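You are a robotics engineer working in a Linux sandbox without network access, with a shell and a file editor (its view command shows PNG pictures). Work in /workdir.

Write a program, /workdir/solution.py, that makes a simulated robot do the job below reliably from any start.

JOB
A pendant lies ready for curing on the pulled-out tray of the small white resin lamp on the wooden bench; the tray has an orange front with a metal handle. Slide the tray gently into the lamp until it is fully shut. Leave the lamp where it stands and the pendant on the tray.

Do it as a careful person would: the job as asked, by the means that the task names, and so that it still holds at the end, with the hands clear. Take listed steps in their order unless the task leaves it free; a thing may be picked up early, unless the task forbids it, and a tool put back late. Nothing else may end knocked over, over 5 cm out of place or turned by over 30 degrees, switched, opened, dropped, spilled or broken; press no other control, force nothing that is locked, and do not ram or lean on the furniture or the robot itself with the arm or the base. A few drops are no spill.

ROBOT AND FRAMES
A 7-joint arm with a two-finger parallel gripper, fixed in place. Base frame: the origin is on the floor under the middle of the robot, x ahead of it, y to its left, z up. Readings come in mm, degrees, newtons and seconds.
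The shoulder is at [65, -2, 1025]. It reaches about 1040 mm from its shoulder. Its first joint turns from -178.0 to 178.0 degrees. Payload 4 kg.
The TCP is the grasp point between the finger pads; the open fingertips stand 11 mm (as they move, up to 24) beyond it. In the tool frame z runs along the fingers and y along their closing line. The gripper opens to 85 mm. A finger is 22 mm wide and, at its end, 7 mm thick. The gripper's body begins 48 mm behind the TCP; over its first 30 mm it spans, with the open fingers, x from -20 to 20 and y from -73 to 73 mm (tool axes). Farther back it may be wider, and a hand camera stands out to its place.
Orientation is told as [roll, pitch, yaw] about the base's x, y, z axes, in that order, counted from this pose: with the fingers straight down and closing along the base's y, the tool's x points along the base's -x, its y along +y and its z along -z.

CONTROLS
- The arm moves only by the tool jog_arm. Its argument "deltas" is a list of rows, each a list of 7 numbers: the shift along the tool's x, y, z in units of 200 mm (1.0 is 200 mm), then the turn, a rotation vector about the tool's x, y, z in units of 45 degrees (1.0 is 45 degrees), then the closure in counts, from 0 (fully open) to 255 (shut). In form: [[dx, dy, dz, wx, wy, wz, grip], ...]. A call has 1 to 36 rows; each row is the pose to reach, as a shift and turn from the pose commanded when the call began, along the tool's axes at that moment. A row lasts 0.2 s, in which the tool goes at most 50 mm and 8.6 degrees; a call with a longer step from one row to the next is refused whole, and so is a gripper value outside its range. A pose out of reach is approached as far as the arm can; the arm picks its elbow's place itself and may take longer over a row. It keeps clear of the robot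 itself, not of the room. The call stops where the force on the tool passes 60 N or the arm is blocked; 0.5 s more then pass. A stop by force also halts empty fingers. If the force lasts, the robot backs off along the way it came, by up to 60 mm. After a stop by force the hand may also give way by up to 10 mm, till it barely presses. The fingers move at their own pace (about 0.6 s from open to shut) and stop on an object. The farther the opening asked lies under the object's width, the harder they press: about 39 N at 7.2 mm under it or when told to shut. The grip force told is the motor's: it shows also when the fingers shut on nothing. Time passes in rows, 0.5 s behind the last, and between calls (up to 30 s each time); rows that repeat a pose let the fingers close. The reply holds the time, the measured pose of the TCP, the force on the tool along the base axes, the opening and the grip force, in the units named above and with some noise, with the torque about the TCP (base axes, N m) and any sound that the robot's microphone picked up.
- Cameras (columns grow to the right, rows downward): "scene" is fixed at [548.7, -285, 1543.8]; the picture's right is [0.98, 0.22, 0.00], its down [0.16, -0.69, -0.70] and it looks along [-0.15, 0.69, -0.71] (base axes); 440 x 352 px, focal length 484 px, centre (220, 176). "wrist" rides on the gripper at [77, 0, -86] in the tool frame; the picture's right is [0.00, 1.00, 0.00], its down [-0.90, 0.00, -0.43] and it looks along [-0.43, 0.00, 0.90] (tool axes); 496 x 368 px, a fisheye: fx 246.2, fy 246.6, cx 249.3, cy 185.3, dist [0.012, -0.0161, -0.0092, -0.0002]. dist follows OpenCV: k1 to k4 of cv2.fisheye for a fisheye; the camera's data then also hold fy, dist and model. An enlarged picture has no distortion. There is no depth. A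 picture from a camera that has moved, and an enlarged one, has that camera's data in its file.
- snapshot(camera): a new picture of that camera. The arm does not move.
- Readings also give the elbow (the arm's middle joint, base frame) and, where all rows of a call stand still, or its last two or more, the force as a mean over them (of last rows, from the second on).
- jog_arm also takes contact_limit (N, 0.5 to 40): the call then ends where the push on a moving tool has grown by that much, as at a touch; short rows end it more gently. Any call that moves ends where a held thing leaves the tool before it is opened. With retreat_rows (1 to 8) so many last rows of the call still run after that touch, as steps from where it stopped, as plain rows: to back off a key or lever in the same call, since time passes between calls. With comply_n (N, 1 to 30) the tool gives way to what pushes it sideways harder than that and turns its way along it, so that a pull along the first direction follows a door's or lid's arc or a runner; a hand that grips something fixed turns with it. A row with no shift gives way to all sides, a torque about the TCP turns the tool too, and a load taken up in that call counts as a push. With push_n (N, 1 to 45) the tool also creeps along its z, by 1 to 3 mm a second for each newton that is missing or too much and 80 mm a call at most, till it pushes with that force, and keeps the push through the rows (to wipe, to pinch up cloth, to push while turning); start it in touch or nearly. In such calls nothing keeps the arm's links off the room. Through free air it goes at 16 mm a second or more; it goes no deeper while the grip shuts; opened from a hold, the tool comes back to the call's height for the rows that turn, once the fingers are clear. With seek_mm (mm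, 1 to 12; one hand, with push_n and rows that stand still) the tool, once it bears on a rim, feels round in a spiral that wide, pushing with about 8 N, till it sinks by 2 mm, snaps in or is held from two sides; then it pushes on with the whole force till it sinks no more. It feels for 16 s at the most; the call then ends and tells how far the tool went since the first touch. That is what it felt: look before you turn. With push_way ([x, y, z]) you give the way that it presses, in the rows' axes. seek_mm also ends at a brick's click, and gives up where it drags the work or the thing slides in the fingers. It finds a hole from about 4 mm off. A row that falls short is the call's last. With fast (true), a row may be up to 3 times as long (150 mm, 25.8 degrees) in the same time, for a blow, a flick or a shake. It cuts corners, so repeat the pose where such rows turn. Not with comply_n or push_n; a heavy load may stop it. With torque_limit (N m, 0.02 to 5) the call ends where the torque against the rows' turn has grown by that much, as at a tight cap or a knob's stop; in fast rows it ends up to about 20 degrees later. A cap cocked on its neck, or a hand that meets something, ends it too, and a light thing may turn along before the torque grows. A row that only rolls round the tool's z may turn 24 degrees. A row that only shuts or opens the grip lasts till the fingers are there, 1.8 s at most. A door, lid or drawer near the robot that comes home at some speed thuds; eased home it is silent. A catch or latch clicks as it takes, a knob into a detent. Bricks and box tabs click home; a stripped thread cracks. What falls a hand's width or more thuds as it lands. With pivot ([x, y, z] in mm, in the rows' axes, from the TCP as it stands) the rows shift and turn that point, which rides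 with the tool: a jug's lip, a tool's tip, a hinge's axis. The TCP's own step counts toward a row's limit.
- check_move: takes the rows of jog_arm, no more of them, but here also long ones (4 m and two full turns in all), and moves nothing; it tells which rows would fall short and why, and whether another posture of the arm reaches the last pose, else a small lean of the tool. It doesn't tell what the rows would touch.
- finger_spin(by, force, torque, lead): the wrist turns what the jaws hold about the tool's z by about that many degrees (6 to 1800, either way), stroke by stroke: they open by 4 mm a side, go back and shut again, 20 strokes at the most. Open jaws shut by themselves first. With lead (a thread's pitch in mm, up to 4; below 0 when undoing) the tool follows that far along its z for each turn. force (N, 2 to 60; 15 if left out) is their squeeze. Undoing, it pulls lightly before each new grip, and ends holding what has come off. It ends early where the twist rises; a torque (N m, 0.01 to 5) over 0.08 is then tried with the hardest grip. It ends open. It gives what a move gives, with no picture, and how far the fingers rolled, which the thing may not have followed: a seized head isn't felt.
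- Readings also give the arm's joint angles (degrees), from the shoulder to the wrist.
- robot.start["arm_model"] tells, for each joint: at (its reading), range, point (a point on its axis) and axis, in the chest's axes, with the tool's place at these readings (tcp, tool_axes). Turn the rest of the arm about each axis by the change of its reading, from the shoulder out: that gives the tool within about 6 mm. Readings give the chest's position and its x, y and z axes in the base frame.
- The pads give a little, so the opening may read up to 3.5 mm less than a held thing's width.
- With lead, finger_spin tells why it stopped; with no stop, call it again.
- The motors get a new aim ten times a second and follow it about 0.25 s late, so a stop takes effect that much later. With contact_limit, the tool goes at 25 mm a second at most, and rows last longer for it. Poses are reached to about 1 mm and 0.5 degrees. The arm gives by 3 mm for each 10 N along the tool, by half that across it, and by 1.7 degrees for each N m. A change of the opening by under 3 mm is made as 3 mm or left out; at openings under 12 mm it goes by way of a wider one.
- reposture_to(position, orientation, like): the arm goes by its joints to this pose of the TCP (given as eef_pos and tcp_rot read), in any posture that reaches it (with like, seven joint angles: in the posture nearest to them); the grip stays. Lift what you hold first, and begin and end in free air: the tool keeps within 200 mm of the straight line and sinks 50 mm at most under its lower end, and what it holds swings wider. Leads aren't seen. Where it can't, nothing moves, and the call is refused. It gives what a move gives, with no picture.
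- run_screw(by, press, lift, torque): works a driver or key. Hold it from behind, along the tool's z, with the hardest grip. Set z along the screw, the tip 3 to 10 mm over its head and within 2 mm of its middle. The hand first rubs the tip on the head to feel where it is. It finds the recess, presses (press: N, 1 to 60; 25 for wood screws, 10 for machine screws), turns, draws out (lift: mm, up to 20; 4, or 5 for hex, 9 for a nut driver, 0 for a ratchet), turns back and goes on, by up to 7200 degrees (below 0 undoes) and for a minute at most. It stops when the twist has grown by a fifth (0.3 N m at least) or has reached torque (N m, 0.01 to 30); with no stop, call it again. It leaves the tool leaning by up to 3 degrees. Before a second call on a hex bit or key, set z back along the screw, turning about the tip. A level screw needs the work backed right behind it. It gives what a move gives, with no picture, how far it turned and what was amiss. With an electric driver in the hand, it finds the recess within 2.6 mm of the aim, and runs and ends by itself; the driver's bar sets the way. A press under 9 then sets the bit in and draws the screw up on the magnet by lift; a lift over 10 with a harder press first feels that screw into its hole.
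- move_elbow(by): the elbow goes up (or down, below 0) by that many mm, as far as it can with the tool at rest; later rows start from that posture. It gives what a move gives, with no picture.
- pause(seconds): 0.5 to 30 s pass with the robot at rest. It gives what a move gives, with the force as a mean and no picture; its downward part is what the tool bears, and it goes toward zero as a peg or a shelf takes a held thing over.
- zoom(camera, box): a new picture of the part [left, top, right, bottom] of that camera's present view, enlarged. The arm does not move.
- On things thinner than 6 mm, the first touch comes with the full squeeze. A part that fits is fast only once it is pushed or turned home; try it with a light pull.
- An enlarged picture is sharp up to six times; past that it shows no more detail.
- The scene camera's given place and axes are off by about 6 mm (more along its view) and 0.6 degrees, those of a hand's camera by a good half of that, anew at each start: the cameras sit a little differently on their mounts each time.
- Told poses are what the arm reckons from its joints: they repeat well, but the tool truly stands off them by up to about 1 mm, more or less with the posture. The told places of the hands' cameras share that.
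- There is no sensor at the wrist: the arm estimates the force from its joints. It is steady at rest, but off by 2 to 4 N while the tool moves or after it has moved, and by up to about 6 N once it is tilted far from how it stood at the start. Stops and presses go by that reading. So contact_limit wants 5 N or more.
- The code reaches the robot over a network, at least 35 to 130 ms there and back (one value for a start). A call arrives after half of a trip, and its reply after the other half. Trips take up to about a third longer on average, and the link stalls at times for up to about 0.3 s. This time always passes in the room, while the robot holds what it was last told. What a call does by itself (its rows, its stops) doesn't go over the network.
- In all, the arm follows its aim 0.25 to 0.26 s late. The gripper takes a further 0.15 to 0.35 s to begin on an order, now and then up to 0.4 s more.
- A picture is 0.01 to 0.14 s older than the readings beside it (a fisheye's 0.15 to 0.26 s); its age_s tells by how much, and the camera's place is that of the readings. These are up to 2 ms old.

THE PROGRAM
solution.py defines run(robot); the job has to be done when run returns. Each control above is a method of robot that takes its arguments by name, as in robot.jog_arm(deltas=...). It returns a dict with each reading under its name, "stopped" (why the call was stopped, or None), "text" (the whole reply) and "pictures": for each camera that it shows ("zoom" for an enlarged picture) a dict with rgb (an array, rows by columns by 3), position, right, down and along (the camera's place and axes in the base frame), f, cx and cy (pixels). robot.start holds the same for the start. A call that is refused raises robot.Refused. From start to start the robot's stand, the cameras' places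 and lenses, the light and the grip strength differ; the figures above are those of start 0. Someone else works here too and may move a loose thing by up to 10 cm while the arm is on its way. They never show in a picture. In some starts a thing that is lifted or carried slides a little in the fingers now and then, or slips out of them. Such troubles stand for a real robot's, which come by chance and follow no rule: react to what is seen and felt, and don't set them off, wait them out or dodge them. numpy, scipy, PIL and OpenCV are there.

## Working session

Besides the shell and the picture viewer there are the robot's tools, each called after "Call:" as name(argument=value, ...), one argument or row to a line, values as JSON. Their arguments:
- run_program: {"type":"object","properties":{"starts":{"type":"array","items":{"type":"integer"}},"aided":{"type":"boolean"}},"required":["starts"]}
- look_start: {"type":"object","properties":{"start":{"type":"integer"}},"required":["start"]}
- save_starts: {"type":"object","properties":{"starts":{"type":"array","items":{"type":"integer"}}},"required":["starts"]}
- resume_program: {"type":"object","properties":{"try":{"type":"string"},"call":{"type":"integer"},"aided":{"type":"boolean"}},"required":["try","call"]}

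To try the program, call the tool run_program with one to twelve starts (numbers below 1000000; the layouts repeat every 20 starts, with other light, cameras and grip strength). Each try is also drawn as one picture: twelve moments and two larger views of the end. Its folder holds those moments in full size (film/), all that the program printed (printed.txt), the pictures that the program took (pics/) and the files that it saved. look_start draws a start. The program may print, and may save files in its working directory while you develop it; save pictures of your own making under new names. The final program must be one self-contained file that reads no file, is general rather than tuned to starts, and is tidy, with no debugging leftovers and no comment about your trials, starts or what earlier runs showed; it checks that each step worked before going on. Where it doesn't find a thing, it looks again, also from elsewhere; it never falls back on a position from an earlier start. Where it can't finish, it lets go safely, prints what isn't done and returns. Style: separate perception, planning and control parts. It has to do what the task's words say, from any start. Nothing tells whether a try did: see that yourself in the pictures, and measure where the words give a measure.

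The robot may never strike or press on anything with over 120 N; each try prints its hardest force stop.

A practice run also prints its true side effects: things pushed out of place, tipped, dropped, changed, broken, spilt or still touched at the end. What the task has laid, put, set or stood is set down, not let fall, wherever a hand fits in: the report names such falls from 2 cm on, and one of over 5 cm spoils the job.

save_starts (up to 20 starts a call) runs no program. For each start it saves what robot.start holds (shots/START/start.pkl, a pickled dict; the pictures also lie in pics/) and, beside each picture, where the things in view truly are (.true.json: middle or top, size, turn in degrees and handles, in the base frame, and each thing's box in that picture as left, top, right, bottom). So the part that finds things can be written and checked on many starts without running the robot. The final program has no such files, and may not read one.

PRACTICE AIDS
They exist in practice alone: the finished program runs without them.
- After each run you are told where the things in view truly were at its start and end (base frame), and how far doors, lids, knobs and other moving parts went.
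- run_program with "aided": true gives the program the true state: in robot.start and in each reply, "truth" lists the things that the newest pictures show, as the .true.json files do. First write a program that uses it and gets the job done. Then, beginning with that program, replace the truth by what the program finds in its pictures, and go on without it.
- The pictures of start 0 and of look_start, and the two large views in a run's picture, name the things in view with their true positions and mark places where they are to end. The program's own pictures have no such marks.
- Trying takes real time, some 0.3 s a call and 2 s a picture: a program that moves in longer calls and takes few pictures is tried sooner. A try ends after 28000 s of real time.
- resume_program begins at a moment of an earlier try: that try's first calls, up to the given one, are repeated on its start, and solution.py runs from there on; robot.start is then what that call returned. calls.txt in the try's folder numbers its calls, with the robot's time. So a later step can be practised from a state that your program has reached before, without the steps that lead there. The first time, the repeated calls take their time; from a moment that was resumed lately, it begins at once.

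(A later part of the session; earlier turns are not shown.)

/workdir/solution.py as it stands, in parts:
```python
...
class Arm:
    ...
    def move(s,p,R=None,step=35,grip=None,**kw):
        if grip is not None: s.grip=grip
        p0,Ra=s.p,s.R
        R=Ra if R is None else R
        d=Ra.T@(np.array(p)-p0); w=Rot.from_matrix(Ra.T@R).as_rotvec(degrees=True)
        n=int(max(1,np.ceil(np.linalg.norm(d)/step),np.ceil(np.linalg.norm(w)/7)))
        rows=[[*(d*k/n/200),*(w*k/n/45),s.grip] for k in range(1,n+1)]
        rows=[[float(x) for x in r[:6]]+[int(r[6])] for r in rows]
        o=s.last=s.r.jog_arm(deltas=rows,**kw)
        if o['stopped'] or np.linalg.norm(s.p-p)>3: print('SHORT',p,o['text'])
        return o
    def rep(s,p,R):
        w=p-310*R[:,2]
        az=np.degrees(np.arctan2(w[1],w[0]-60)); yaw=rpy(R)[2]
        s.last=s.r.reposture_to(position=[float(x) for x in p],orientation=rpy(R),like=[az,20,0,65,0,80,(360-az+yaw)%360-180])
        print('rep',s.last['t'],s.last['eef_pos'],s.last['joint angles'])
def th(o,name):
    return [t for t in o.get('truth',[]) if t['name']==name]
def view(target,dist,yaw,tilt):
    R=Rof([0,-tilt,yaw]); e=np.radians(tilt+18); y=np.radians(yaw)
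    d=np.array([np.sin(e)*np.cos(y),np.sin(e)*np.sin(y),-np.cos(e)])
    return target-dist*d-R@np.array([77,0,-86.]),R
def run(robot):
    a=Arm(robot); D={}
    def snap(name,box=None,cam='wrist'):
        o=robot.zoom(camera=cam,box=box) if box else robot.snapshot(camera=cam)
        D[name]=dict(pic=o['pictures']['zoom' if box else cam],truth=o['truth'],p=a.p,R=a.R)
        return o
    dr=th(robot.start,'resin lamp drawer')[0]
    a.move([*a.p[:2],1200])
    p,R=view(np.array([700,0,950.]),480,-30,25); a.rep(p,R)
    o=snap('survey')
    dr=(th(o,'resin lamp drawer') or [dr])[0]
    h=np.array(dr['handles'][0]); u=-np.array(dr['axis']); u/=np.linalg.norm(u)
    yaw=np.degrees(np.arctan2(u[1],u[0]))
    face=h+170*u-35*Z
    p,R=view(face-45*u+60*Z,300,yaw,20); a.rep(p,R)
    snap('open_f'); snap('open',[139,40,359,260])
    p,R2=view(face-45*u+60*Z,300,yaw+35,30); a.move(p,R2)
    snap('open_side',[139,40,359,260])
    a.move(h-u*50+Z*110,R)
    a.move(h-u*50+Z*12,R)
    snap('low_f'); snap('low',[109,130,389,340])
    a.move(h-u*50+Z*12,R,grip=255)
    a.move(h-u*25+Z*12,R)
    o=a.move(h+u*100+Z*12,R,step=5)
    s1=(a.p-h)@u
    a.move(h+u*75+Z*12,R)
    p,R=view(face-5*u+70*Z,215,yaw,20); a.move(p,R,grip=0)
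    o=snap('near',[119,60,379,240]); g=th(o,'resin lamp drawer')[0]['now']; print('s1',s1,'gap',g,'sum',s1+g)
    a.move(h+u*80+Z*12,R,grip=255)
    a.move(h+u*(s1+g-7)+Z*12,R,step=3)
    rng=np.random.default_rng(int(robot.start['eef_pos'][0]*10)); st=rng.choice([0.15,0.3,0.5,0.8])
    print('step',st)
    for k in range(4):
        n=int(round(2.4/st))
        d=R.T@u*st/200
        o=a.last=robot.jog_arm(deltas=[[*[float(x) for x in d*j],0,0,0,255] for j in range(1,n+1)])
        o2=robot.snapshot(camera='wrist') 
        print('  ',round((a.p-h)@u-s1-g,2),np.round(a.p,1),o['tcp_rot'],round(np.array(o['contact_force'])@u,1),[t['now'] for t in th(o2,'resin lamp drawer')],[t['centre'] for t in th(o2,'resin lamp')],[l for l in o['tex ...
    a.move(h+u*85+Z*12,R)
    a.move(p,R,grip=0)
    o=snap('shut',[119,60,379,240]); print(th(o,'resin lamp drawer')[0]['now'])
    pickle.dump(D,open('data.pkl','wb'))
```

Call:
run_program(
  starts=[0,1,3,4,7,8,10,12,15,16],
  aided=true,
)

```text
start 0: the program ran to its end; ended at 34 s after 31 calls; force stops 0; side effects: none; picture: runs/005_start0/film.png
truly, at the start (base frame, mm): resin lamp drawer middle [569.0, 167.0, 901.0], slid to 135.0 (shut 0.0, open 135.0)
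truly, at the end (base frame, mm): resin lamp drawer middle [664.0, 72.0, 901.0], slid to 0.0 (shut 0.0, open 135.0); resin lamp start button middle [616.0, 35.0, 982.0], slid to -0.0 (shut 0.0, open 3.0); resin lamp middle [690.0, 46.0, 927.0], turned -135.0 degrees; resin pendant middle [490.0, -19.0, 883.0], turned -45.0 degrees; resin lamp cord middle [799.0, -56.0, 892.0]; top left findings chest drawer middle [641.0, 47.0, 743.0], slid to 0.0 (shut 0.0, open 325.0); resin lamp plug middle [841.0, -105.0, 955.0], turned -135.0 degrees; polishing cloth middle [598.0, -211.0, 881.0], its own corners [[498.0, -208.0, 881.0], [593.0, -308.0, 881.0], [695.0, -216.0, 881.0], [600.0, -116.0, 881.0]], 100% lying open
truly, parts that move: resin lamp drawer slides from 0 (shut) to 135 (open) mm: 135 at the start, -0 to 135 on the way, 0 at the end; resin lamp start button slides from 0 (shut) to 3 (open) mm: -0 at the start, -0 to -0 on the way, -0 at the end; top left findings chest drawer slides from 0 (shut) to 325 (open) mm: 0 at the start, 0 to 0 on the way, 0 at the end; second left findings chest drawer slides from 0 (shut) to 325 (open) mm: 0 at the start, 0 to 0 on the way, 0 at the end
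rep 3.5 [508.9, 110.4, 1255.1] [35.9, 10.8, 11.7, 61.1, 17.8, 93.1, 128.7]
rep 5.6 [539.1, 196.2, 1121.5] [41.7, 24.1, 13.5, 65.7, 13.9, 85.3, 104.8]
s1 99.20708140047266 gap 15.2 sum 114.40708140047266
step 0.8
   -5.09 [586.9 149.3 927.7] [0.2, -20.0, -45.1] 2.0 [5.0] [[690.0, 46.0, 927.0]] []
   -2.47 [588.6 147.3 926.6] [0.2, -20.0, -45.1] 1.3 [2.7] [[690.0, 46.0, 927.0]] []
   -0.28 [590.  145.6 926.8] [0.2, -20.0, -45.1] 2.0 [0.5] [[690.0, 46.0, 927.0]] []
   0.43 [590.9 145.5 926.8] [0.2, -19.9, -45.1] -1.6 [-0.0] [[690.0, 46.0, 927.0]] []
0.0

start 1: the program ran to its end; ended at 46 s after 31 calls; force stops 0; side effects: none; picture: runs/005_start1/film.png
truly, at the start (base frame, mm): resin lamp drawer middle [639.0, 238.0, 901.0], slid to 135.0 (shut 0.0, open 135.0); jewellery polisher lid middle [401.0, -232.0, 1056.0], turned to -0.0 degrees (shut 0.0, open 105.0); resin pendant middle [561.0, 52.0, 883.0], turned -45.0 degrees; polisher bowl middle [401.0, -237.0, 1015.0], turned -135.0 degrees; jewellery polisher felt disc middle [404.0, -234.0, 988.0], turned to -0.0 degrees (shut 0.0, open 360.0); jewellery polisher start button middle [298.0, -199.0, 987.0], slid to -0.0 (shut 0.0, open 3.0); resin lamp start button middle [687.0, 105.0, 982.0], slid to -0.0 (shut 0.0, open 3.0); jewellery polisher middle [390.0, -220.0, 966.0], turned -135.0 degrees; polishing cloth middle [669.0, -141.0, 881.0], its own corners [[568.0, -137.0, 881.0], [663.0, -237.0, 881.0], [766.0, -146.0, 881.0], [671.0, -46.0, 881.0]], 100% lying open; resin pendant middle [657.0, 225.0, 897.0], turned -45.0 degrees; resin lamp middle [761.0, 116.0, 927.0], turned -135.0 degrees; top right findings chest drawer middle [413.0, -182.0, 743.0], slid to 0.0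 (shut 0.0, open 325.0); jewellery polisher cord middle [515.0, -338.0, 892.0]; jewellery polisher plug middle [558.0, -388.0, 955.0], turned -135.0 degrees; bangle middle [177.0, -262.0, 883.0], turned -45.0 degrees
truly, at the end (base frame, mm): resin lamp drawer middle [735.0, 142.0, 901.0], slid to 0.0 (shut 0.0, open 135.0); resin lamp start button middle [687.0, 105.0, 982.0], slid to -0.0 (shut 0.0, open 3.0); resin lamp middle [761.0, 116.0, 927.0], turned -135.0 degrees; resin pendant middle [561.0, 52.0, 883.0], turned -45.0 degrees; resin lamp cord middle [870.0, 14.0, 892.0]; top left findings chest drawer middle [712.0, 117.0, 743.0], slid to 0.0 (shut 0.0, open 325.0); resin lamp plug middle [912.0, -35.0, 955.0], turned -135.0 degrees; polishing cloth middle [669.0, -141.0, 881.0], its own corners [[568.0, -137.0, 881.0], [663.0, -237.0, 881.0], [766.0, -146.0, 881.0], [671.0, -46.0, 881.0]], 100% lying open
truly, parts that move: resin lamp drawer slides from 0 (shut) to 135 (open) mm: 135 at the start, -0 to 135 on the way, 0 at the end; jewellery polisher lid turns from 0 (shut) to 105 (open) degrees: -0 at the start, -0 to -0 on the way, -0 at the end; jewellery polisher felt disc turns from 0 (shut) to 360 (open) degrees: -0 at the start, -0 to -0 on the way, -0 at the end; jewellery polisher start button slides from 0 (shut) to 3 (open) mm: -0 at the start, -0 to -0 on the way, -0 at the end; resin lamp start button slides from 0 (shut) to 3 (open) mm: -0 at the start, -0 to -0 on the way, -0 at the end; top right findings chest drawer slides from 0 (shut) to 325 (open) mm: 0 at the start, 0 to 0 on the way, 0 at the end; top left findings chest drawer slides from 0 (shut) to 325 (open) mm: 0 at the start, 0 to 0 on the way, 0 at the end; second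 left findings chest drawer slides from 0 (shut) to 325 (open) mm: 0 at the start, 0 to 0 on the way, 0 at the end
rep 6.0 [508.8, 110.9, 1255.2] [39.5, 10.8, 16.5, 61.3, 16.9, 92.8, 129.5]
rep 8.1 [609.8, 267.4, 1121.2] [43.1, 42.1, 24.3, 35.4, 2.7, 98.4, 110.2]
s1 99.56063479106592 gap 15.8 sum 115.36063479106592
step 0.15
   -4.56 [658.6 218.9 926.8] [0.2, -20.3, -45.0] -1.2 [4.1] [[761.0, 116.0, 927.0]] []
   -2.08 [660.  216.8 926.6] [0.2, -20.2, -45.0] -2.3 [1.9] [[761.0, 116.0, 927.0]] []
   -0.24 [661.4 215.6 926.8] [0.2, -20.2, -45.0] -3.0 [-0.0] [[761.0, 116.0, 927.0]] ['heard: thud']
   -0.03 [661.7 215.6 926.8] [0.2, -20.0, -44.9] -6.9 [-0.0] [[761.0, 116.0, 927.0]] []
SHORT [640.1040764 236.8959236 927.       ] t: 44.1
eef_pos: [642.3, 234.2, 927.6]
tcp_rot: [0.3, -20.2, -45.3]
contact_force: [0.1, 1.2, -0.8]
torque: [-0.06, 0.04, 0.1]
grip_width: 0.0
grasp_force: 21.9
joint angles: [41.8, 45.6, 22.0, 65.4, 3.9, 64.6, 106.4]
elbow: [289.1, 196.9, 1317.1]
joints allow a turn about the tool's z of: [320.0, -80.0]
chest position: [-0.0, -0.1, 1024.9]
chest axes: [[1.0, 0.0, 0.0], [0.0, 1.0, 0.0], [0.0, 0.0, 1.0]]
0.0

start 3: the program ran to its end; ended at 50 s after 31 calls; force stops 0; side effects: none; picture: runs/005_start3/film.png
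truly, at the start (base frame, mm): resin lamp drawer middle [569.0, 167.0, 901.0], slid to 135.0 (shut 0.0, open 135.0); jewellery polisher lid middle [331.0, -302.0, 1056.0], turned to -0.0 degrees (shut 0.0, open 105.0); polisher bowl middle [331.0, -307.0, 1015.0], turned -135.0 degrees; jewellery polisher felt disc middle [333.0, -305.0, 988.0], turned to -0.0 degrees (shut 0.0, open 360.0); jewellery polisher middle [319.0, -290.0, 966.0], turned -135.0 degrees; resin pendant middle [490.0, -19.0, 883.0], turned -45.0 degrees; jewellery polisher start button middle [227.0, -269.0, 987.0], slid to -0.0 (shut 0.0, open 3.0); polishing cloth middle [598.0, -211.0, 881.0], its own corners [[498.0, -208.0, 881.0], [593.0, -308.0, 881.0], [695.0, -216.0, 881.0], [600.0, -116.0, 881.0]], 100% lying open; resin lamp start button middle [616.0, 35.0, 982.0], slid to -0.0 (shut 0.0, open 3.0); jewellery polisher cord middle [444.0, -408.0, 892.0]; jewellery polisher plug middle [487.0, -459.0, 955.0], turned -135.0 degrees; resin lamp middle [690.0, 46.0, 927.0], turned -135.0 degrees; top right findings chest drawer middle [342.0, -252.0, 743.0], slid to 0.0 (shut 0.0, open 325.0); resin pendant middle [586.0, 154.0, 897.0], turned -45.0 degrees; bangle middle [170.0, -396.0, 883.0], turned -45.0 degrees; bangle middle [106.0, -332.0, 883.0], turned -45.0 degrees
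truly, at the end (base frame, mm): resin lamp drawer middle [664.0, 72.0, 901.0], slid to 0.0 (shut 0.0, open 135.0); resin lamp start button middle [616.0, 35.0, 982.0], slid to -0.0 (shut 0.0, open 3.0); resin lamp middle [690.0, 45.0, 927.0], turned -135.0 degrees; resin pendant middle [682.0, 59.0, 897.0], turned -45.0 degrees; resin pendant middle [490.0, -19.0, 883.0], turned -45.0 degrees; resin lamp cord middle [799.0, -56.0, 892.0]; top left findings chest drawer middle [641.0, 47.0, 743.0], slid to 0.0 (shut 0.0, open 325.0); resin lamp plug middle [841.0, -105.0, 955.0], turned -135.0 degrees; polishing cloth middle [598.0, -211.0, 881.0], its own corners [[498.0, -208.0, 881.0], [593.0, -308.0, 881.0], [695.0, -216.0, 881.0], [600.0, -116.0, 881.0]], 100% lying open
truly, parts that move: resin lamp drawer slides from 0 (shut) to 135 (open) mm: 135 at the start, -0 to 135 on the way, 0 at the end; jewellery polisher lid turns from 0 (shut) to 105 (open) degrees: -0 at the start, -0 to -0 on the way, -0 at the end; jewellery polisher felt disc turns from 0 (shut) to 360 (open) degrees: -0 at the start, -0 to -0 on the way, -0 at the end; jewellery polisher start button slides from 0 (shut) to 3 (open) mm: -0 at the start, -0 to -0 on the way, -0 at the end; resin lamp start button slides from 0 (shut) to 3 (open) mm: -0 at the start, -0 to -0 on the way, -0 at the end; top right findings chest drawer slides from 0 (shut) to 325 (open) mm: 0 at the start, 0 to 0 on the way, 0 at the end; top left findings chest drawer slides from 0 (shut) to 325 (open) mm: 0 at the start, 0 to 0 on the way, 0 at the end; second left findings chest drawer slides from 0 (shut) to 325 (open) mm: 0 at the start, 0 to 0 on the way, 0 at the end
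rep 16.2 [508.4, 110.7, 1255.4] [38.2, 10.8, 15.0, 61.2, 16.9, 93.0, 129.1]
rep 18.4 [538.6, 196.6, 1121.5] [41.8, 24.1, 13.9, 65.5, 13.4, 85.6, 105.3]
s1 100.33845225037108 gap 15.7 sum 116.03845225037108
step 0.3
   -4.88 [587.8 147.6 926.3] [0.0, -20.2, -44.9] -1.6 [4.8] [[690.0, 46.0, 927.0]] []
   -1.91 [589.9 145.5 926.4] [0.0, -20.2, -44.9] -2.0 [1.8] [[690.0, 46.0, 927.0]] []
   -0.07 [590.6 143.6 926.3] [0.0, -20.2, -44.9] -3.0 [-0.0] [[690.0, 46.0, 927.0]] []
   0.21 [591.  143.6 926.3] [-0.1, -19.9, -44.8] -6.0 [-0.0] [[690.0, 45.0, 927.0]] []
SHORT [569.1040764 165.8959236 927.       ] t: 48.5
eef_pos: [571.3, 163.5, 927.7]
tcp_rot: [0.6, -20.1, -45.4]
contact_force: [0.3, 1.0, -0.4]
torque: [-0.04, -0.08, -0.11]
grip_width: 0.0
grasp_force: 33.9
joint angles: [34.4, 32.4, 9.2, 88.8, 17.6, 53.6, 98.1]
elbow: [250.0, 123.0, 1380.1]
joints allow a turn about the tool's z of: [330.0, -100.0]
chest position: [0.3, -0.2, 1024.7]
chest axes: [[1.0, 0.0, 0.0], [0.0, 1.0, 0.0], [0.0, 0.0, 1.0]]
0.0

start 4: the program ran to its end; ended at 47 s after 31 calls; force stops 0; side effects: none; picture: runs/005_start4/film.png
truly, at the start (base frame, mm): resin lamp drawer middle [639.0, 238.0, 901.0], slid to 135.0 (shut 0.0, open 135.0); jewellery polisher lid middle [401.0, -231.0, 1056.0], turned to -0.0 degrees (shut 0.0, open 105.0); polisher bowl middle [401.0, -236.0, 1015.0], turned -135.0 degrees; jewellery polisher felt disc middle [404.0, -234.0, 988.0], turned to -0.0 degrees (shut 0.0, open 360.0); jewellery polisher start button middle [298.0, -199.0, 987.0], slid to -0.0 (shut 0.0, open 3.0); jewellery polisher middle [390.0, -220.0, 966.0], turned -135.0 degrees; resin pendant middle [561.0, 52.0, 883.0], turned -45.0 degrees; polishing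 cloth middle [669.0, -141.0, 881.0], its own corners [[568.0, -137.0, 881.0], [663.0, -237.0, 881.0], [766.0, -145.0, 881.0], [671.0, -46.0, 881.0]], 100% lying open; resin lamp start button middle [687.0, 106.0, 982.0], slid to -0.0 (shut 0.0, open 3.0); jewellery polisher cord middle [515.0, -338.0, 892.0]; jewellery polisher plug middle [558.0, -388.0, 955.0], turned -135.0 degrees; bangle middle [241.0, -325.0, 883.0], turned -45.0 degrees; top right findings chest drawer middle [413.0, -182.0, 743.0], slid to 0.0 (shut 0.0, open 325.0); bangle middle [177.0, -262.0, 883.0], turned -45.0 degrees; resin lamp middle [761.0, 116.0, 927.0], turned -135.0 degrees
truly, at the end (base frame, mm): resin lamp drawer middle [735.0, 142.0, 901.0], slid to 0.0 (shut 0.0, open 135.0); resin lamp start button middle [687.0, 106.0, 982.0], slid to -0.0 (shut 0.0, open 3.0); resin lamp middle [761.0, 116.0, 927.0], turned -135.0 degrees; resin pendant middle [561.0, 52.0, 883.0], turned -45.0 degrees; resin lamp cord middle [870.0, 14.0, 892.0]; top left findings chest drawer middle [712.0, 118.0, 743.0], slid to 0.0 (shut 0.0, open 325.0); resin lamp plug middle [912.0, -34.0, 955.0], turned -135.0 degrees; polishing cloth middle [669.0, -141.0, 881.0], its own corners [[568.0, -137.0, 881.0], [663.0, -237.0, 881.0], [766.0, -145.0, 881.0], [671.0, -46.0, 881.0]], 100% lying open
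truly, parts that move: resin lamp drawer slides from 0 (shut) to 135 (open) mm: 135 at the start, -0 to 135 on the way, 0 at the end; jewellery polisher lid turns from 0 (shut) to 105 (open) degrees: -0 at the start, -0 to -0 on the way, -0 at the end; jewellery polisher felt disc turns from 0 (shut) to 360 (open) degrees: -0 at the start, -0 to -0 on the way, -0 at the end; jewellery polisher start button slides from 0 (shut) to 3 (open) mm: -0 at the start, -0 to -0 on the way, -0 at the end; resin lamp start button slides from 0 (shut) to 3 (open) mm: -0 at the start, -0 to -0 on the way, -0 at the end; top right findings chest drawer slides from 0 (shut) to 325 (open) mm: 0 at the start, 0 to 0 on the way, 0 at the end; top left findings chest drawer slides from 0 (shut) to 325 (open) mm: 0 at the start, 0 to 0 on the way, 0 at the end; second left findings chest drawer slides from 0 (shut) to 325 (open) mm: 0 at the start, 0 to 0 on the way, 0 at the end
rep 16.2 [508.9, 110.2, 1255.3] [37.0, 10.8, 13.1, 61.2, 17.7, 93.1, 128.8]
rep 18.5 [609.5, 267.5, 1121.5] [43.0, 41.8, 23.4, 35.9, 3.6, 98.0, 109.6]
s1 100.26774157225246 gap 15.2 sum 115.46774157225246
step 0.8
   -5.23 [658.1 219.2 927. ] [-0.1, -19.9, -45.2] -2.1 [5.2] [[761.0, 116.0, 927.0]] []
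   -2.9 [659.8 217.6 926.8] [-0.1, -19.9, -45.2] -3.2 [3.2] [[761.0, 116.0, 927.0]] []
   -0.28 [661.6 215.7 927.6] [-0.1, -19.9, -45.2] -2.5 [0.1] [[761.0, 116.0, 927.0]] []
   0.07 [662.  215.6 927.5] [-0.2, -19.7, -45.1] -5.7 [-0.0] [[761.0, 116.0, 927.0]] []
0.0

start 7: the program ran to its end; ended at 45 s after 31 calls; force stops 0; side effects: none; picture: runs/005_start7/film.png
truly, at the start (base frame, mm): resin lamp drawer middle [639.0, 238.0, 901.0], slid to 135.0 (shut 0.0, open 135.0); jewellery polisher lid middle [401.0, -232.0, 1056.0], turned to -0.0 degrees (shut 0.0, open 105.0); polisher bowl middle [401.0, -237.0, 1015.0], turned -135.0 degrees; jewellery polisher felt disc middle [404.0, -234.0, 988.0], turned to 0.0 degrees (shut 0.0, open 360.0); jewellery polisher middle [390.0, -220.0, 966.0], turned -135.0 degrees; jewellery polisher start button middle [298.0, -199.0, 987.0], slid to -0.0 (shut 0.0, open 3.0); jewellery polisher plug middle [558.0, -388.0, 955.0], turned -135.0 degrees; jewellery polisher cord middle [515.0, -338.0, 892.0]; polishing cloth middle [669.0, -141.0, 881.0], its own corners [[568.0, -137.0, 881.0], [663.0, -237.0, 881.0], [766.0, -146.0, 881.0], [671.0, -46.0, 881.0]], 100% lying open; bangle middle [240.0, -325.0, 883.0], turned -45.0 degrees; resin pendant middle [561.0, 52.0, 883.0], turned -45.0 degrees; bangle middle [177.0, -262.0, 883.0], turned -45.0 degrees; water beaker middle [297.0, -509.0, 935.0], turned -45.0 degrees; resin lamp start button middle [687.0, 105.0, 982.0], slid to -0.0 (shut 0.0, open 3.0)
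truly, at the end (base frame, mm): resin lamp drawer middle [735.0, 142.0, 901.0], slid to 0.0 (shut 0.0, open 135.0); resin lamp start button middle [687.0, 105.0, 982.0], slid to -0.0 (shut 0.0, open 3.0); resin lamp middle [761.0, 116.0, 927.0], turned -135.0 degrees; resin pendant middle [561.0, 52.0, 883.0], turned -45.0 degrees; resin lamp cord middle [870.0, 14.0, 892.0]; top left findings chest drawer middle [712.0, 117.0, 743.0], slid to 0.0 (shut 0.0, open 325.0); resin lamp plug middle [912.0, -35.0, 955.0], turned -135.0 degrees; polishing cloth middle [669.0, -141.0, 881.0], its own corners [[568.0, -137.0, 881.0], [663.0, -237.0, 881.0], [766.0, -146.0, 881.0], [671.0, -46.0, 881.0]], 100% lying open
truly, parts that move: resin lamp drawer slides from 0 (shut) to 135 (open) mm: 135 at the start, -0 to 135 on the way, 0 at the end; jewellery polisher lid turns from 0 (shut) to 105 (open) degrees: -0 at the start, -0 to -0 on the way, -0 at the end; jewellery polisher felt disc turns from 0 (shut) to 360 (open) degrees: 0 at the start, 0 to 0 on the way, 0 at the end; jewellery polisher start button slides from 0 (shut) to 3 (open) mm: -0 at the start, -0 to -0 on the way, -0 at the end; resin lamp start button slides from 0 (shut) to 3 (open) mm: -0 at the start, -0 to -0 on the way, -0 at the end; top left findings chest drawer slides from 0 (shut) to 325 (open) mm: 0 at the start, 0 to 0 on the way, 0 at the end; second left findings chest drawer slides from 0 (shut) to 325 (open) mm: 0 at the start, 0 to 0 on the way, 0 at the end
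rep 15.7 [508.5, 110.3, 1255.4] [36.9, 10.8, 13.0, 61.2, 17.6, 93.0, 128.8]
rep 17.8 [609.3, 267.5, 1121.7] [43.1, 41.8, 23.7, 35.8, 3.4, 98.0, 109.9]
s1 99.70205614730317 gap 15.6 sum 115.30205614730316
step 0.8
   -4.5 [658.1 218.4 926.5] [0.1, -20.1, -45.0] -2.4 [4.5] [[761.0, 116.0, 927.0]] []
   -2.31 [659.9 217.1 926.5] [0.1, -20.1, -45.0] -2.2 [2.2] [[761.0, 116.0, 927.0]] []
   -0.19 [661.4 215.6 926.6] [0.1, -20.1, -45.0] -2.2 [0.2] [[761.0, 116.0, 927.0]] []
   0.17 [662.  215.7 926.4] [0.0, -20.0, -44.9] -4.6 [-0.0] [[761.0, 116.0, 927.0]] []
0.0

start 8: the program ran to its end; ended at 45 s after 31 calls; force stops 0; side effects: none; picture: runs/005_start8/film.png
truly, at the start (base frame, mm): resin lamp drawer middle [604.0, 202.0, 901.0], slid to 135.0 (shut 0.0, open 135.0); resin pendant middle [526.0, 17.0, 883.0], turned -45.0 degrees; resin lamp start button middle [651.0, 70.0, 982.0], slid to -0.0 (shut 0.0, open 3.0); jewellery polisher lid middle [366.0, -267.0, 1056.0], turned to -0.0 degrees (shut 0.0, open 105.0); jewellery polisher start button middle [262.0, -234.0, 987.0], slid to -0.0 (shut 0.0, open 3.0); resin pendant middle [622.0, 189.0, 897.0], turned -45.0 degrees; polisher bowl middle [366.0, -272.0, 1015.0], turned -135.0 degrees; jewellery polisher felt disc middle [369.0, -269.0, 988.0], turned to -0.0 degrees (shut 0.0, open 360.0); jewellery polisher middle [354.0, -255.0, 966.0], turned -135.0 degrees; resin lamp middle [725.0, 81.0, 927.0], turned -135.0 degrees; polishing cloth middle [634.0, -176.0, 881.0], its own corners [[533.0, -172.0, 881.0], [628.0, -272.0, 881.0], [731.0, -181.0, 881.0], [635.0, -81.0, 881.0]], 100% lying open
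truly, at the end (base frame, mm): resin lamp drawer middle [699.0, 107.0, 901.0], slid to 0.0 (shut 0.0, open 135.0); resin lamp start button middle [651.0, 70.0, 982.0], slid to -0.0 (shut 0.0, open 3.0); resin lamp middle [726.0, 81.0, 927.0], turned -135.0 degrees; resin pendant middle [717.0, 94.0, 897.0], turned -45.0 degrees; resin pendant middle [526.0, 17.0, 883.0], turned -45.0 degrees; resin lamp cord middle [835.0, -21.0, 892.0]; top left findings chest drawer middle [677.0, 82.0, 743.0], slid to 0.0 (shut 0.0, open 325.0); resin lamp plug middle [876.0, -70.0, 955.0], turned -135.0 degrees; polishing cloth middle [634.0, -176.0, 881.0], its own corners [[533.0, -172.0, 881.0], [628.0, -272.0, 881.0], [731.0, -181.0, 881.0], [635.0, -81.0, 881.0]], 100% lying open
truly, parts that move: resin lamp drawer slides from 0 (shut) to 135 (open) mm: 135 at the start, -0 to 135 on the way, 0 at the end; resin lamp start button slides from 0 (shut) to 3 (open) mm: -0 at the start, -0 to -0 on the way, -0 at the end; jewellery polisher lid turns from 0 (shut) to 105 (open) degrees: -0 at the start, -0 to -0 on the way, -0 at the end; jewellery polisher start button slides from 0 (shut) to 3 (open) mm: -0 at the start, -0 to -0 on the way, -0 at the end; jewellery polisher felt disc turns from 0 (shut) to 360 (open) degrees: -0 at the start, -0 to -0 on the way, -0 at the end; top left findings chest drawer slides from 0 (shut) to 325 (open) mm: 0 at the start, 0 to 0 on the way, 0 at the end; second left findings chest drawer slides from 0 (shut) to 325 (open) mm: 0 at the start, 0 to 0 on the way, 0 at the end
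rep 5.2 [508.5, 110.3, 1255.3] [39.8, 10.5, 16.7, 61.8, 17.1, 92.4, 129.4]
rep 7.3 [574.2, 232.3, 1120.8] [40.9, 32.1, 12.9, 52.7, 12.6, 90.7, 105.8]
s1 100.33845225037109 gap 16.1 sum 116.43845225037109
step 0.15
   -4.5 [623.3 183.  926.8] [0.2, -20.0, -45.2] 1.1 [4.7] [[725.0, 81.0, 927.0]] []
   -2.81 [624.2 181.5 926.7] [0.2, -20.0, -45.2] 0.8 [3.0] [[725.0, 81.0, 927.0]] []
   0.3 [626.5 179.4 926.6] [0.2, -20.0, -45.2] 1.4 [-0.0] [[725.0, 81.0, 927.0]] []
   0.45 [626.6 179.3 926.6] [0.2, -19.8, -45.0] -1.6 [-0.0] [[726.0, 81.0, 927.0]] []
0.0

start 10: the program ran to its end; ended at 43 s after 31 calls; force stops 0; side effects: none; picture: runs/005_start10/film.png
truly, at the start (base frame, mm): resin lamp drawer middle [639.0, 238.0, 901.0], slid to 135.0 (shut 0.0, open 135.0)
truly, at the end (base frame, mm): resin lamp drawer middle [735.0, 142.0, 901.0], slid to 0.0 (shut 0.0, open 135.0); resin lamp start button middle [687.0, 106.0, 982.0], slid to -0.0 (shut 0.0, open 3.0); resin lamp middle [761.0, 116.0, 927.0], turned -135.0 degrees; resin pendant middle [561.0, 52.0, 883.0], turned -45.0 degrees; resin lamp cord middle [870.0, 14.0, 892.0]; top left findings chest drawer middle [712.0, 118.0, 743.0], slid to 0.0 (shut 0.0, open 325.0); resin lamp plug middle [912.0, -34.0, 955.0], turned -135.0 degrees; polishing cloth middle [669.0, -141.0, 881.0], its own corners [[568.0, -137.0, 881.0], [663.0, -237.0, 881.0], [766.0, -145.0, 881.0], [671.0, -46.0, 881.0]], 100% lying open
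truly, parts that move: resin lamp drawer slides from 0 (shut) to 135 (open) mm: 135 at the start, -0 to 135 on the way, 0 at the end; resin lamp start button slides from 0 (shut) to 3 (open) mm: -0 at the start, -0 to -0 on the way, -0 at the end; jewellery polisher lid turns from 0 (shut) to 105 (open) degrees: -0 at the start, -0 to -0 on the way, -0 at the end; jewellery polisher felt disc turns from 0 (shut) to 360 (open) degrees: -0 at the start, -0 to -0 on the way, -0 at the end; top left findings chest drawer slides from 0 (shut) to 325 (open) mm: 0 at the start, 0 to 0 on the way, 0 at the end; second left findings chest drawer slides from 0 (shut) to 325 (open) mm: 0 at the start, 0 to 0 on the way, 0 at the end
rep 3.3 [508.8, 109.9, 1255.8] [38.8, 10.9, 15.6, 61.1, 17.1, 93.1, 129.4]
rep 5.5 [609.6, 267.9, 1121.1] [43.3, 42.1, 24.3, 35.6, 3.2, 98.2, 109.8]
s1 100.40916292848974 gap 14.4 sum 114.80916292848974
step 0.15
   -4.36 [658.3 219.1 926.8] [-0.4, -19.8, -44.9] -1.4 [4.9] [[761.0, 116.0, 927.0]] []
   -2.45 [659.9 218.  926.7] [-0.4, -19.8, -44.9] -0.2 [3.0] [[761.0, 116.0, 927.0]] []
   0.45 [661.8 215.8 926.7] [-0.4, -19.8, -44.9] -0.6 [0.4] [[761.0, 116.0, 927.0]] []
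   0.94 [662.3 215.6 926.6] [-0.4, -19.7, -44.8] -4.0 [-0.0] [[761.0, 116.0, 927.0]] []
SHORT [640.1040764 236.8959236 927.       ] t: 41.0
eef_pos: [641.6, 234.2, 927.3]
tcp_rot: [0.2, -20.3, -45.1]
contact_force: [-0.1, -2.0, 0.6]
torque: [0.13, -0.12, 0.16]
grip_width: 0.0
grasp_force: 24.9
joint angles: [41.8, 45.5, 21.8, 65.6, 4.3, 64.5, 106.3]
elbow: [289.1, 196.8, 1318.0]
joints allow a turn about the tool's z of: [320.0, -80.0]
chest position: [-0.0, -0.3, 1024.9]
chest axes: [[1.0, 0.0, 0.0], [0.0, 1.0, 0.0001], [0.0, -0.0001, 1.0]]
0.0

start 12: the program ran to its end; ended at 46 s after 31 calls; force stops 0; side effects: none; picture: runs/005_start12/film.png
truly, at the start (base frame, mm): resin lamp drawer middle [569.0, 167.0, 901.0], slid to 135.0 (shut 0.0, open 135.0); resin pendant middle [490.0, -19.0, 883.0], turned -45.0 degrees; resin lamp start button middle [616.0, 35.0, 982.0], slid to -0.0 (shut 0.0, open 3.0); jewellery polisher lid middle [331.0, -302.0, 1056.0], turned to -0.0 degrees (shut 0.0, open 105.0); resin pendant middle [586.0, 154.0, 897.0], turned -45.0 degrees; polisher bowl middle [331.0, -307.0, 1015.0], turned -135.0 degrees; jewellery polisher start button middle [227.0, -269.0, 987.0], slid to -0.0 (shut 0.0, open 3.0); jewellery polisher felt disc middle [333.0, -305.0, 988.0], turned to -0.0 degrees (shut 0.0, open 360.0); jewellery polisher middle [319.0, -290.0, 966.0], turned -135.0 degrees; resin lamp middle [690.0, 46.0, 927.0], turned -135.0 degrees; polishing cloth middle [598.0, -211.0, 881.0], its own corners [[498.0, -208.0, 881.0], [593.0, -308.0, 881.0], [695.0, -216.0, 881.0], [600.0, -116.0, 881.0]], 100% lying open
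truly, at the end (base frame, mm): resin lamp drawer middle [664.0, 72.0, 901.0], slid to 0.0 (shut 0.0, open 135.0); resin lamp start button middle [616.0, 35.0, 982.0], slid to -0.0 (shut 0.0, open 3.0); resin lamp middle [690.0, 45.0, 927.0], turned -135.0 degrees; resin pendant middle [490.0, -19.0, 883.0], turned -45.0 degrees; resin lamp cord middle [799.0, -56.0, 892.0]; top left findings chest drawer middle [641.0, 47.0, 743.0], slid to 0.0 (shut 0.0, open 325.0); resin lamp plug middle [841.0, -105.0, 955.0], turned -135.0 degrees; polishing cloth middle [598.0, -211.0, 881.0], its own corners [[498.0, -208.0, 881.0], [593.0, -308.0, 881.0], [695.0, -216.0, 881.0], [600.0, -116.0, 881.0]], 100% lying open
truly, parts that move: resin lamp drawer slides from 0 (shut) to 135 (open) mm: 135 at the start, -0 to 135 on the way, 0 at the end; resin lamp start button slides from 0 (shut) to 3 (open) mm: -0 at the start, -0 to -0 on the way, -0 at the end; jewellery polisher lid turns from 0 (shut) to 105 (open) degrees: -0 at the start, -0 to -0 on the way, -0 at the end; jewellery polisher start button slides from 0 (shut) to 3 (open) mm: -0 at the start, -0 to -0 on the way, -0 at the end; jewellery polisher felt disc turns from 0 (shut) to 360 (open) degrees: -0 at the start, -0 to -0 on the way, -0 at the end; top left findings chest drawer slides from 0 (shut) to 325 (open) mm: 0 at the start, 0 to 0 on the way, 0 at the end; second left findings chest drawer slides from 0 (shut) to 325 (open) mm: 0 at the start, 0 to 0 on the way, 0 at the end
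rep 5.0 [508.6, 110.5, 1255.5] [39.8, 10.8, 17.1, 61.2, 16.6, 93.0, 130.0]
rep 7.2 [538.6, 195.9, 1121.3] [43.0, 24.2, 16.0, 65.6, 12.6, 85.4, 105.8]
s1 100.40916292848978 gap 15.3 sum 115.70916292848977
step 0.15
   -4.62 [587.1 147.  926.6] [-0.1, -19.9, -44.9] 0.8 [5.0] [[690.0, 46.0, 927.0]] []
   -1.94 [589.3 145.4 926.6] [0.0, -19.9, -44.9] 1.3 [2.3] [[690.0, 46.0, 927.0]] []
   -0.17 [590.2 143.8 927.4] [0.0, -19.9, -44.9] 1.0 [-0.0] [[690.0, 46.0, 927.0]] ['heard: thud']
   0.68 [591.2 143.6 926.6] [-0.1, -19.7, -44.8] -2.2 [-0.0] [[690.0, 45.0, 927.0]] []
0.0

start 15: the program ran to its end; ended at 38 s after 31 calls; force stops 0; side effects: none; picture: runs/005_start15/film.png
truly, at the start (base frame, mm): resin lamp drawer middle [639.0, 238.0, 901.0], slid to 135.0 (shut 0.0, open 135.0)
truly, at the end (base frame, mm): resin lamp drawer middle [735.0, 142.0, 901.0], slid to 0.0 (shut 0.0, open 135.0); resin lamp start button middle [687.0, 106.0, 982.0], slid to -0.0 (shut 0.0, open 3.0); resin lamp middle [761.0, 116.0, 927.0], turned -135.0 degrees; resin pendant middle [561.0, 52.0, 883.0], turned -45.0 degrees; resin lamp cord middle [870.0, 14.0, 892.0]; top left findings chest drawer middle [712.0, 118.0, 743.0], slid to 0.0 (shut 0.0, open 325.0); resin lamp plug middle [912.0, -34.0, 955.0], turned -135.0 degrees; polishing cloth middle [669.0, -141.0, 881.0], its own corners [[568.0, -137.0, 881.0], [663.0, -237.0, 881.0], [766.0, -145.0, 881.0], [671.0, -46.0, 881.0]], 100% lying open
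truly, parts that move: resin lamp drawer slides from 0 (shut) to 135 (open) mm: 135 at the start, -0 to 135 on the way, 0 at the end; resin lamp start button slides from 0 (shut) to 3 (open) mm: -0 at the start, -0 to -0 on the way, -0 at the end; jewellery polisher lid turns from 0 (shut) to 105 (open) degrees: -0 at the start, -0 to -0 on the way, -0 at the end; jewellery polisher felt disc turns from 0 (shut) to 360 (open) degrees: -0 at the start, -0 to -0 on the way, -0 at the end; top left findings chest drawer slides from 0 (shut) to 325 (open) mm: 0 at the start, 0 to 0 on the way, 0 at the end; second left findings chest drawer slides from 0 (shut) to 325 (open) mm: 0 at the start, 0 to 0 on the way, 0 at the end
rep 3.7 [508.5, 109.9, 1255.4] [35.7, 10.6, 11.3, 61.4, 18.1, 93.0, 128.5]
rep 6.1 [610.1, 267.3, 1121.2] [43.0, 42.1, 23.8, 35.3, 3.2, 98.4, 110.0]
s1 100.19703089413382 gap 14.5 sum 114.69703089413382
step 0.5
   -4.46 [658.  219.1 927.4] [0.1, -20.0, -45.0] -0.9 [4.8] [[761.0, 116.0, 927.0]] []
   -2.48 [659.8 218.1 927.3] [0.1, -20.0, -45.0] -0.6 [2.9] [[761.0, 116.0, 927.0]] []
   0.35 [661.9 216.2 927.4] [0.1, -20.1, -45.0] -0.4 [0.2] [[761.0, 116.0, 927.0]] []
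   0.56 [662.  216.  927.4] [0.0, -19.9, -44.9] -3.1 [-0.0] [[761.0, 116.0, 927.0]] []
0.0

start 16: the program ran to its end; ended at 35 s after 31 calls; force stops 0; side effects: none; picture: runs/005_start16/film.png
truly, at the start (base frame, mm): resin lamp drawer middle [604.0, 202.0, 901.0], slid to 135.0 (shut 0.0, open 135.0); resin lamp start button middle [651.0, 70.0, 982.0], slid to -0.0 (shut 0.0, open 3.0); resin pendant middle [622.0, 189.0, 897.0], turned -45.0 degrees; resin pendant middle [526.0, 17.0, 883.0], turned -45.0 degrees; resin lamp middle [725.0, 81.0, 927.0], turned -135.0 degrees; top left findings chest drawer middle [677.0, 82.0, 743.0], slid to 0.0 (shut 0.0, open 325.0); polishing cloth middle [634.0, -176.0, 881.0], its own corners [[533.0, -172.0, 881.0], [628.0, -272.0, 881.0], [731.0, -181.0, 881.0], [635.0, -81.0, 881.0]], 100% lying open; resin lamp cord middle [835.0, -21.0, 892.0]; resin lamp plug middle [876.0, -70.0, 955.0], turned -135.0 degrees; jewellery polisher lid middle [366.0, -267.0, 1056.0], turned to -0.0 degrees (shut 0.0, open 105.0); polisher bowl middle [366.0, -272.0, 1015.0], turned -135.0 degrees; jewellery polisher felt disc middle [369.0, -269.0, 988.0], turned to -0.0 degrees (shut 0.0, open 360.0)
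truly, at the end (base frame, mm): resin lamp drawer middle [699.0, 107.0, 901.0], slid to 0.0 (shut 0.0, open 135.0); resin lamp start button middle [651.0, 70.0, 982.0], slid to -0.0 (shut 0.0, open 3.0); resin lamp middle [725.0, 81.0, 927.0], turned -135.0 degrees; resin pendant middle [717.0, 94.0, 897.0], turned -45.0 degrees; resin pendant middle [526.0, 17.0, 883.0], turned -45.0 degrees; resin lamp cord middle [835.0, -21.0, 892.0]; top left findings chest drawer middle [677.0, 82.0, 743.0], slid to 0.0 (shut 0.0, open 325.0); resin lamp plug middle [876.0, -70.0, 955.0], turned -135.0 degrees; polishing cloth middle [634.0, -176.0, 881.0], its own corners [[533.0, -172.0, 881.0], [628.0, -272.0, 881.0], [731.0, -181.0, 881.0], [635.0, -81.0, 881.0]], 100% lying open
truly, parts that move: resin lamp drawer slides from 0 (shut) to 135 (open) mm: 135 at the start, -0 to 135 on the way, 0 at the end; resin lamp start button slides from 0 (shut) to 3 (open) mm: -0 at the start, -0 to -0 on the way, -0 at the end; top left findings chest drawer slides from 0 (shut) to 325 (open) mm: 0 at the start, 0 to 0 on the way, 0 at the end; jewellery polisher lid turns from 0 (shut) to 105 (open) degrees: -0 at the start, -0 to -0 on the way, -0 at the end; jewellery polisher felt disc turns from 0 (shut) to 360 (open) degrees: -0 at the start, -0 to -0 on the way, -0 at the end; second left findings chest drawer slides from 0 (shut) to 325 (open) mm: 0 at the start, 0 to 0 on the way, 0 at the end
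rep 4.9 [508.1, 110.7, 1256.2] [38.2, 10.7, 14.4, 61.3, 17.6, 93.0, 128.8]
rep 7.0 [573.5, 232.8, 1121.7] [41.3, 32.1, 13.7, 52.7, 12.2, 90.7, 105.6]
s1 101.25769106591358 gap 15.3 sum 116.55769106591357
step 0.8
   -3.99 [623.7 182.5 927.1] [0.0, -19.9, -45.1] -0.4 [3.7] [[725.0, 81.0, 927.0]] []
   -2.15 [624.9 181.1 927.6] [0.0, -19.9, -45.1] 0.8 [1.8] [[725.0, 81.0, 927.0]] []
   -0.31 [626.3 179.9 927.5] [0.0, -19.9, -45.0] -1.3 [-0.0] [[725.0, 81.0, 927.0]] ['heard: thud']
   -0.1 [626.5 179.8 927.4] [-0.1, -19.7, -44.9] -4.7 [-0.0] [[725.0, 81.0, 927.0]] []
SHORT [604.1040764 201.8959236 927.       ] t: 32.9
eef_pos: [606.0, 199.5, 927.0]
tcp_rot: [0.3, -20.7, -45.3]
contact_force: [1.0, -1.3, -1.0]
torque: [0.16, 0.12, 0.02]
grip_width: 0.0
grasp_force: 16.2
joint angles: [36.1, 38.3, 10.2, 78.0, 15.7, 58.8, 98.7]
elbow: [275.0, 149.9, 1354.0]
joints allow a turn about the tool's z of: [330.0, -90.0]
chest position: [-0.1, -0.1, 1024.8]
chest axes: [[1.0, 0.0, 0.0], [0.0, 1.0, 0.0], [0.0, 0.0, 1.0]]
0.0
```

```bash
cd /workdir; cp solution.py dev/collect.py; python3 - <<'E'
s=open('solution.py').read()
s=s[:s.index('def run(robot)')].replace("if o['stopped'] or np.linalg.norm(s.p-p)>3: print('SHORT',p,o['text'])","if o['stopped'] or np.linalg.norm(s.p-p)>5: print('SHORT',p,o['eef_pos'],o['stopped'])")+'''
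def run(robot):
    a=Arm(robot)
    dr=th(robot.start,'resin lamp drawer')[0]
    a.move([*a.p[:2],1200])
    h=np.array(dr['handles'][0]); u=-np.array(dr['axis']); u/=np.linalg.norm(u)
    yaw=np.degrees(np.arctan2(u[1],u[0]))
    face=h+170*u-35*Z
    p,R=view(face-45*u+60*Z,300,yaw,20); a.rep(p,R)
    robot.snapshot(camera='wrist')
    a.move(h-u*50+Z*110,R,grip=255)
    a.move(h-u*40+Z*12,R)
    a.move(h+u*100+Z*12,R,step=5)
    def gap(): return th(robot.snapshot(camera='wrist'),'resin lamp drawer')[0]['now']
    res={}; log=open('log.txt','w')
    for k in range(30):
        st=[0.3,0.5,0.8,1.2,1.8][k%5]
        g=gap(); s=(a.p-h)@u; home=s+g
        n=int(np.ceil((g+1.2)/st))
        if n>36:
            a.move(a.p+u*(g+1.2-33*st),R,step=1.5); n=min(36,int(np.ceil((home+1.2-(a.p-h)@u)/st)))
        d=R.T@u*st/200
        o=a.last=robot.jog_arm(deltas=[[*[float(x) for x in d*j],0,0,0,255] for j in range(1,n+1)])
        g2=gap()
        res.setdefault(st,[]).append(('T' if 'thud' in o['text'] else '.') if g2<0.05 else 'o')
        print(st,g,round(home,1),n,round((a.p-h)@u-home,2),g2,'thud' in o['text'],o['contact_force'],file=log,flush=True)
        a.move(h+u*(home-15)+Z*12,R,step=10)
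        a.move(h+u*(home-15)+Z*12,R,grip=0)
        a.move(h+u*(home+24)+Z*12,R,step=10)
        a.move(a.p,R,grip=70)
        a.move(h+u*(home+24-14-k%3)+Z*12,R,step=3)
        a.move(a.p,R,grip=0)
        a.move(h+u*(home-30)+Z*12,R,step=10)
        a.move(h+u*(home-30)+Z*12,R,grip=255)
        a.move(h+u*(home-10)+Z*12,R,step=3)
    print({k:''.join(v) for k,v in res.items()})
'''
open('solution.py','w').write(s)
E
```

```text
(no output)
```

Call:
run_program(
  starts=[0,15],
  aided=true,
)

```text
start 0: the program ran to its end; ended at 493 s after 369 calls; force stops 0; side effects: none; picture: runs/006_start0/film.png
truly, at the start (base frame, mm): resin lamp drawer middle [569.0, 167.0, 901.0], slid to 135.0 (shut 0.0, open 135.0)
truly, at the end (base frame, mm): resin lamp drawer middle [662.0, 74.0, 901.0], slid to 3.8 (shut 0.0, open 135.0); resin lamp start button middle [617.0, 34.0, 982.0], slid to -0.0 (shut 0.0, open 3.0); resin pendant middle [490.0, -19.0, 883.0], turned -45.0 degrees; resin lamp middle [691.0, 45.0, 927.0], turned -134.0 degrees; top left findings chest drawer middle [641.0, 47.0, 743.0], slid to 0.0 (shut 0.0, open 325.0); second left findings chest drawer middle [641.0, 47.0, 604.0], slid to 0.0 (shut 0.0, open 325.0)
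truly, parts that move: resin lamp drawer slides from 0 (shut) to 135 (open) mm: 135 at the start, -0 to 135 on the way, 3.8 at the end; resin lamp start button slides from 0 (shut) to 3 (open) mm: -0 at the start, -0 to -0 on the way, -0 at the end; top left findings chest drawer slides from 0 (shut) to 325 (open) mm: 0 at the start, 0 to 0 on the way, 0 at the end; second left findings chest drawer slides from 0 (shut) to 325 (open) mm: 0 at the start, 0 to 0 on the way, 0 at the end
rep 3.4 [538.8, 196.0, 1121.1] [40.9, 24.0, 12.2, 65.7, 14.4, 85.5, 104.4]
SHORT [606.3 128.2 927. ] [604.7, 131.0, 937.9] stopped in row 1: the held thing left the tool; the commanded pose is now the measured one
SHORT [596.64568901 138.35431099 927.        ] [599.5, 136.5, 936.9] None
SHORT [599.5 136.5 936.9] [597.0, 138.4, 925.4] None
SHORT [605.9 128.9 927.3] [604.0, 131.5, 937.0] stopped in row 1: the held thing left the tool; the commanded pose is now the measured one
SHORT [595.91934342 139.08065658 927.        ] [598.0, 137.6, 935.4] None
SHORT [598.  137.6 935.4] [596.5, 138.6, 925.9] None
SHORT [603.  131.6 927.3] [603.3, 132.9, 937.2] stopped in row 1: the held thing left the tool; the commanded pose is now the measured one
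SHORT [592.96015511 142.03984489 927.        ] [595.1, 140.4, 934.8] None
SHORT [595.1 140.4 934.8] [593.4, 141.8, 926.0] None
SHORT [600.  133.9 927. ] [601.6, 133.6, 935.0] None
SHORT [588.94594155 146.05405845 927.        ] [589.5, 146.1, 932.6] None
SHORT [589.5 146.1 932.6] [587.2, 146.7, 919.3] None
SHORT [596.33061325 138.66938675 927.        ] [597.4, 135.4, 938.0] stopped in row 6: the held thing left the tool; the commanded pose is now the measured one
SHORT [602.8 131.2 926.5] [602.7, 131.8, 936.3] None
SHORT [592.03380951 142.96619049 927.        ] [602.6, 132.4, 937.3] stopped in row 1: the held thing left the tool; the commanded pose is now the measured one
SHORT [595.7 138.7 925.9] [594.9, 141.2, 932.4] None
SHORT [586.12106781 148.87893219 927.        ] [589.9, 146.1, 932.0] None
SHORT [589.9 146.1 932. ] [587.8, 146.1, 921.1] None
{0.3: 'T..ooo', 0.5: 'oooooo', 0.8: '.o.ooo', 1.2: 'Tooooo', 1.8: 'oooooo'}

start 15: the program ran to its end; ended at 568 s after 372 calls; force stops 0; side effects: none; picture: runs/006_start15/film.png
truly, at the start (base frame, mm): resin lamp drawer middle [639.0, 238.0, 901.0], slid to 135.0 (shut 0.0, open 135.0)
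truly, at the end (base frame, mm): resin lamp drawer middle [724.0, 153.0, 901.0], slid to 9.8 (shut 0.0, open 135.0); resin lamp middle [757.0, 120.0, 927.0], turned -135.0 degrees; resin pendant middle [561.0, 52.0, 883.0], turned -45.0 degrees; top left findings chest drawer middle [712.0, 118.0, 743.0], slid to 0.0 (shut 0.0, open 325.0); second left findings chest drawer middle [712.0, 118.0, 604.0], slid to 0.0 (shut 0.0, open 325.0); polishing cloth middle [669.0, -141.0, 881.0], its own corners [[568.0, -137.0, 881.0], [663.0, -237.0, 881.0], [766.0, -145.0, 881.0], [671.0, -46.0, 881.0]], 100% lying open
truly, parts that move: resin lamp drawer slides from 0 (shut) to 135 (open) mm: 135 at the start, -0 to 135 on the way, 9.8 at the end; resin lamp start button slides from 0 (shut) to 3 (open) mm: -0 at the start, -0 to -0 on the way, -0 at the end; top left findings chest drawer slides from 0 (shut) to 325 (open) mm: 0 at the start, 0 to 0 on the way, 0 at the end; second left findings chest drawer slides from 0 (shut) to 325 (open) mm: 0 at the start, 0 to 0 on the way, 0 at the end
rep 4.1 [609.5, 268.1, 1122.8] [43.1, 42.3, 23.9, 34.7, 3.3, 98.9, 109.8]
{0.3: '......', 0.5: '......', 0.8: '...TT.', 1.2: '.TTT..', 1.8: 'TTTT.T'}
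```

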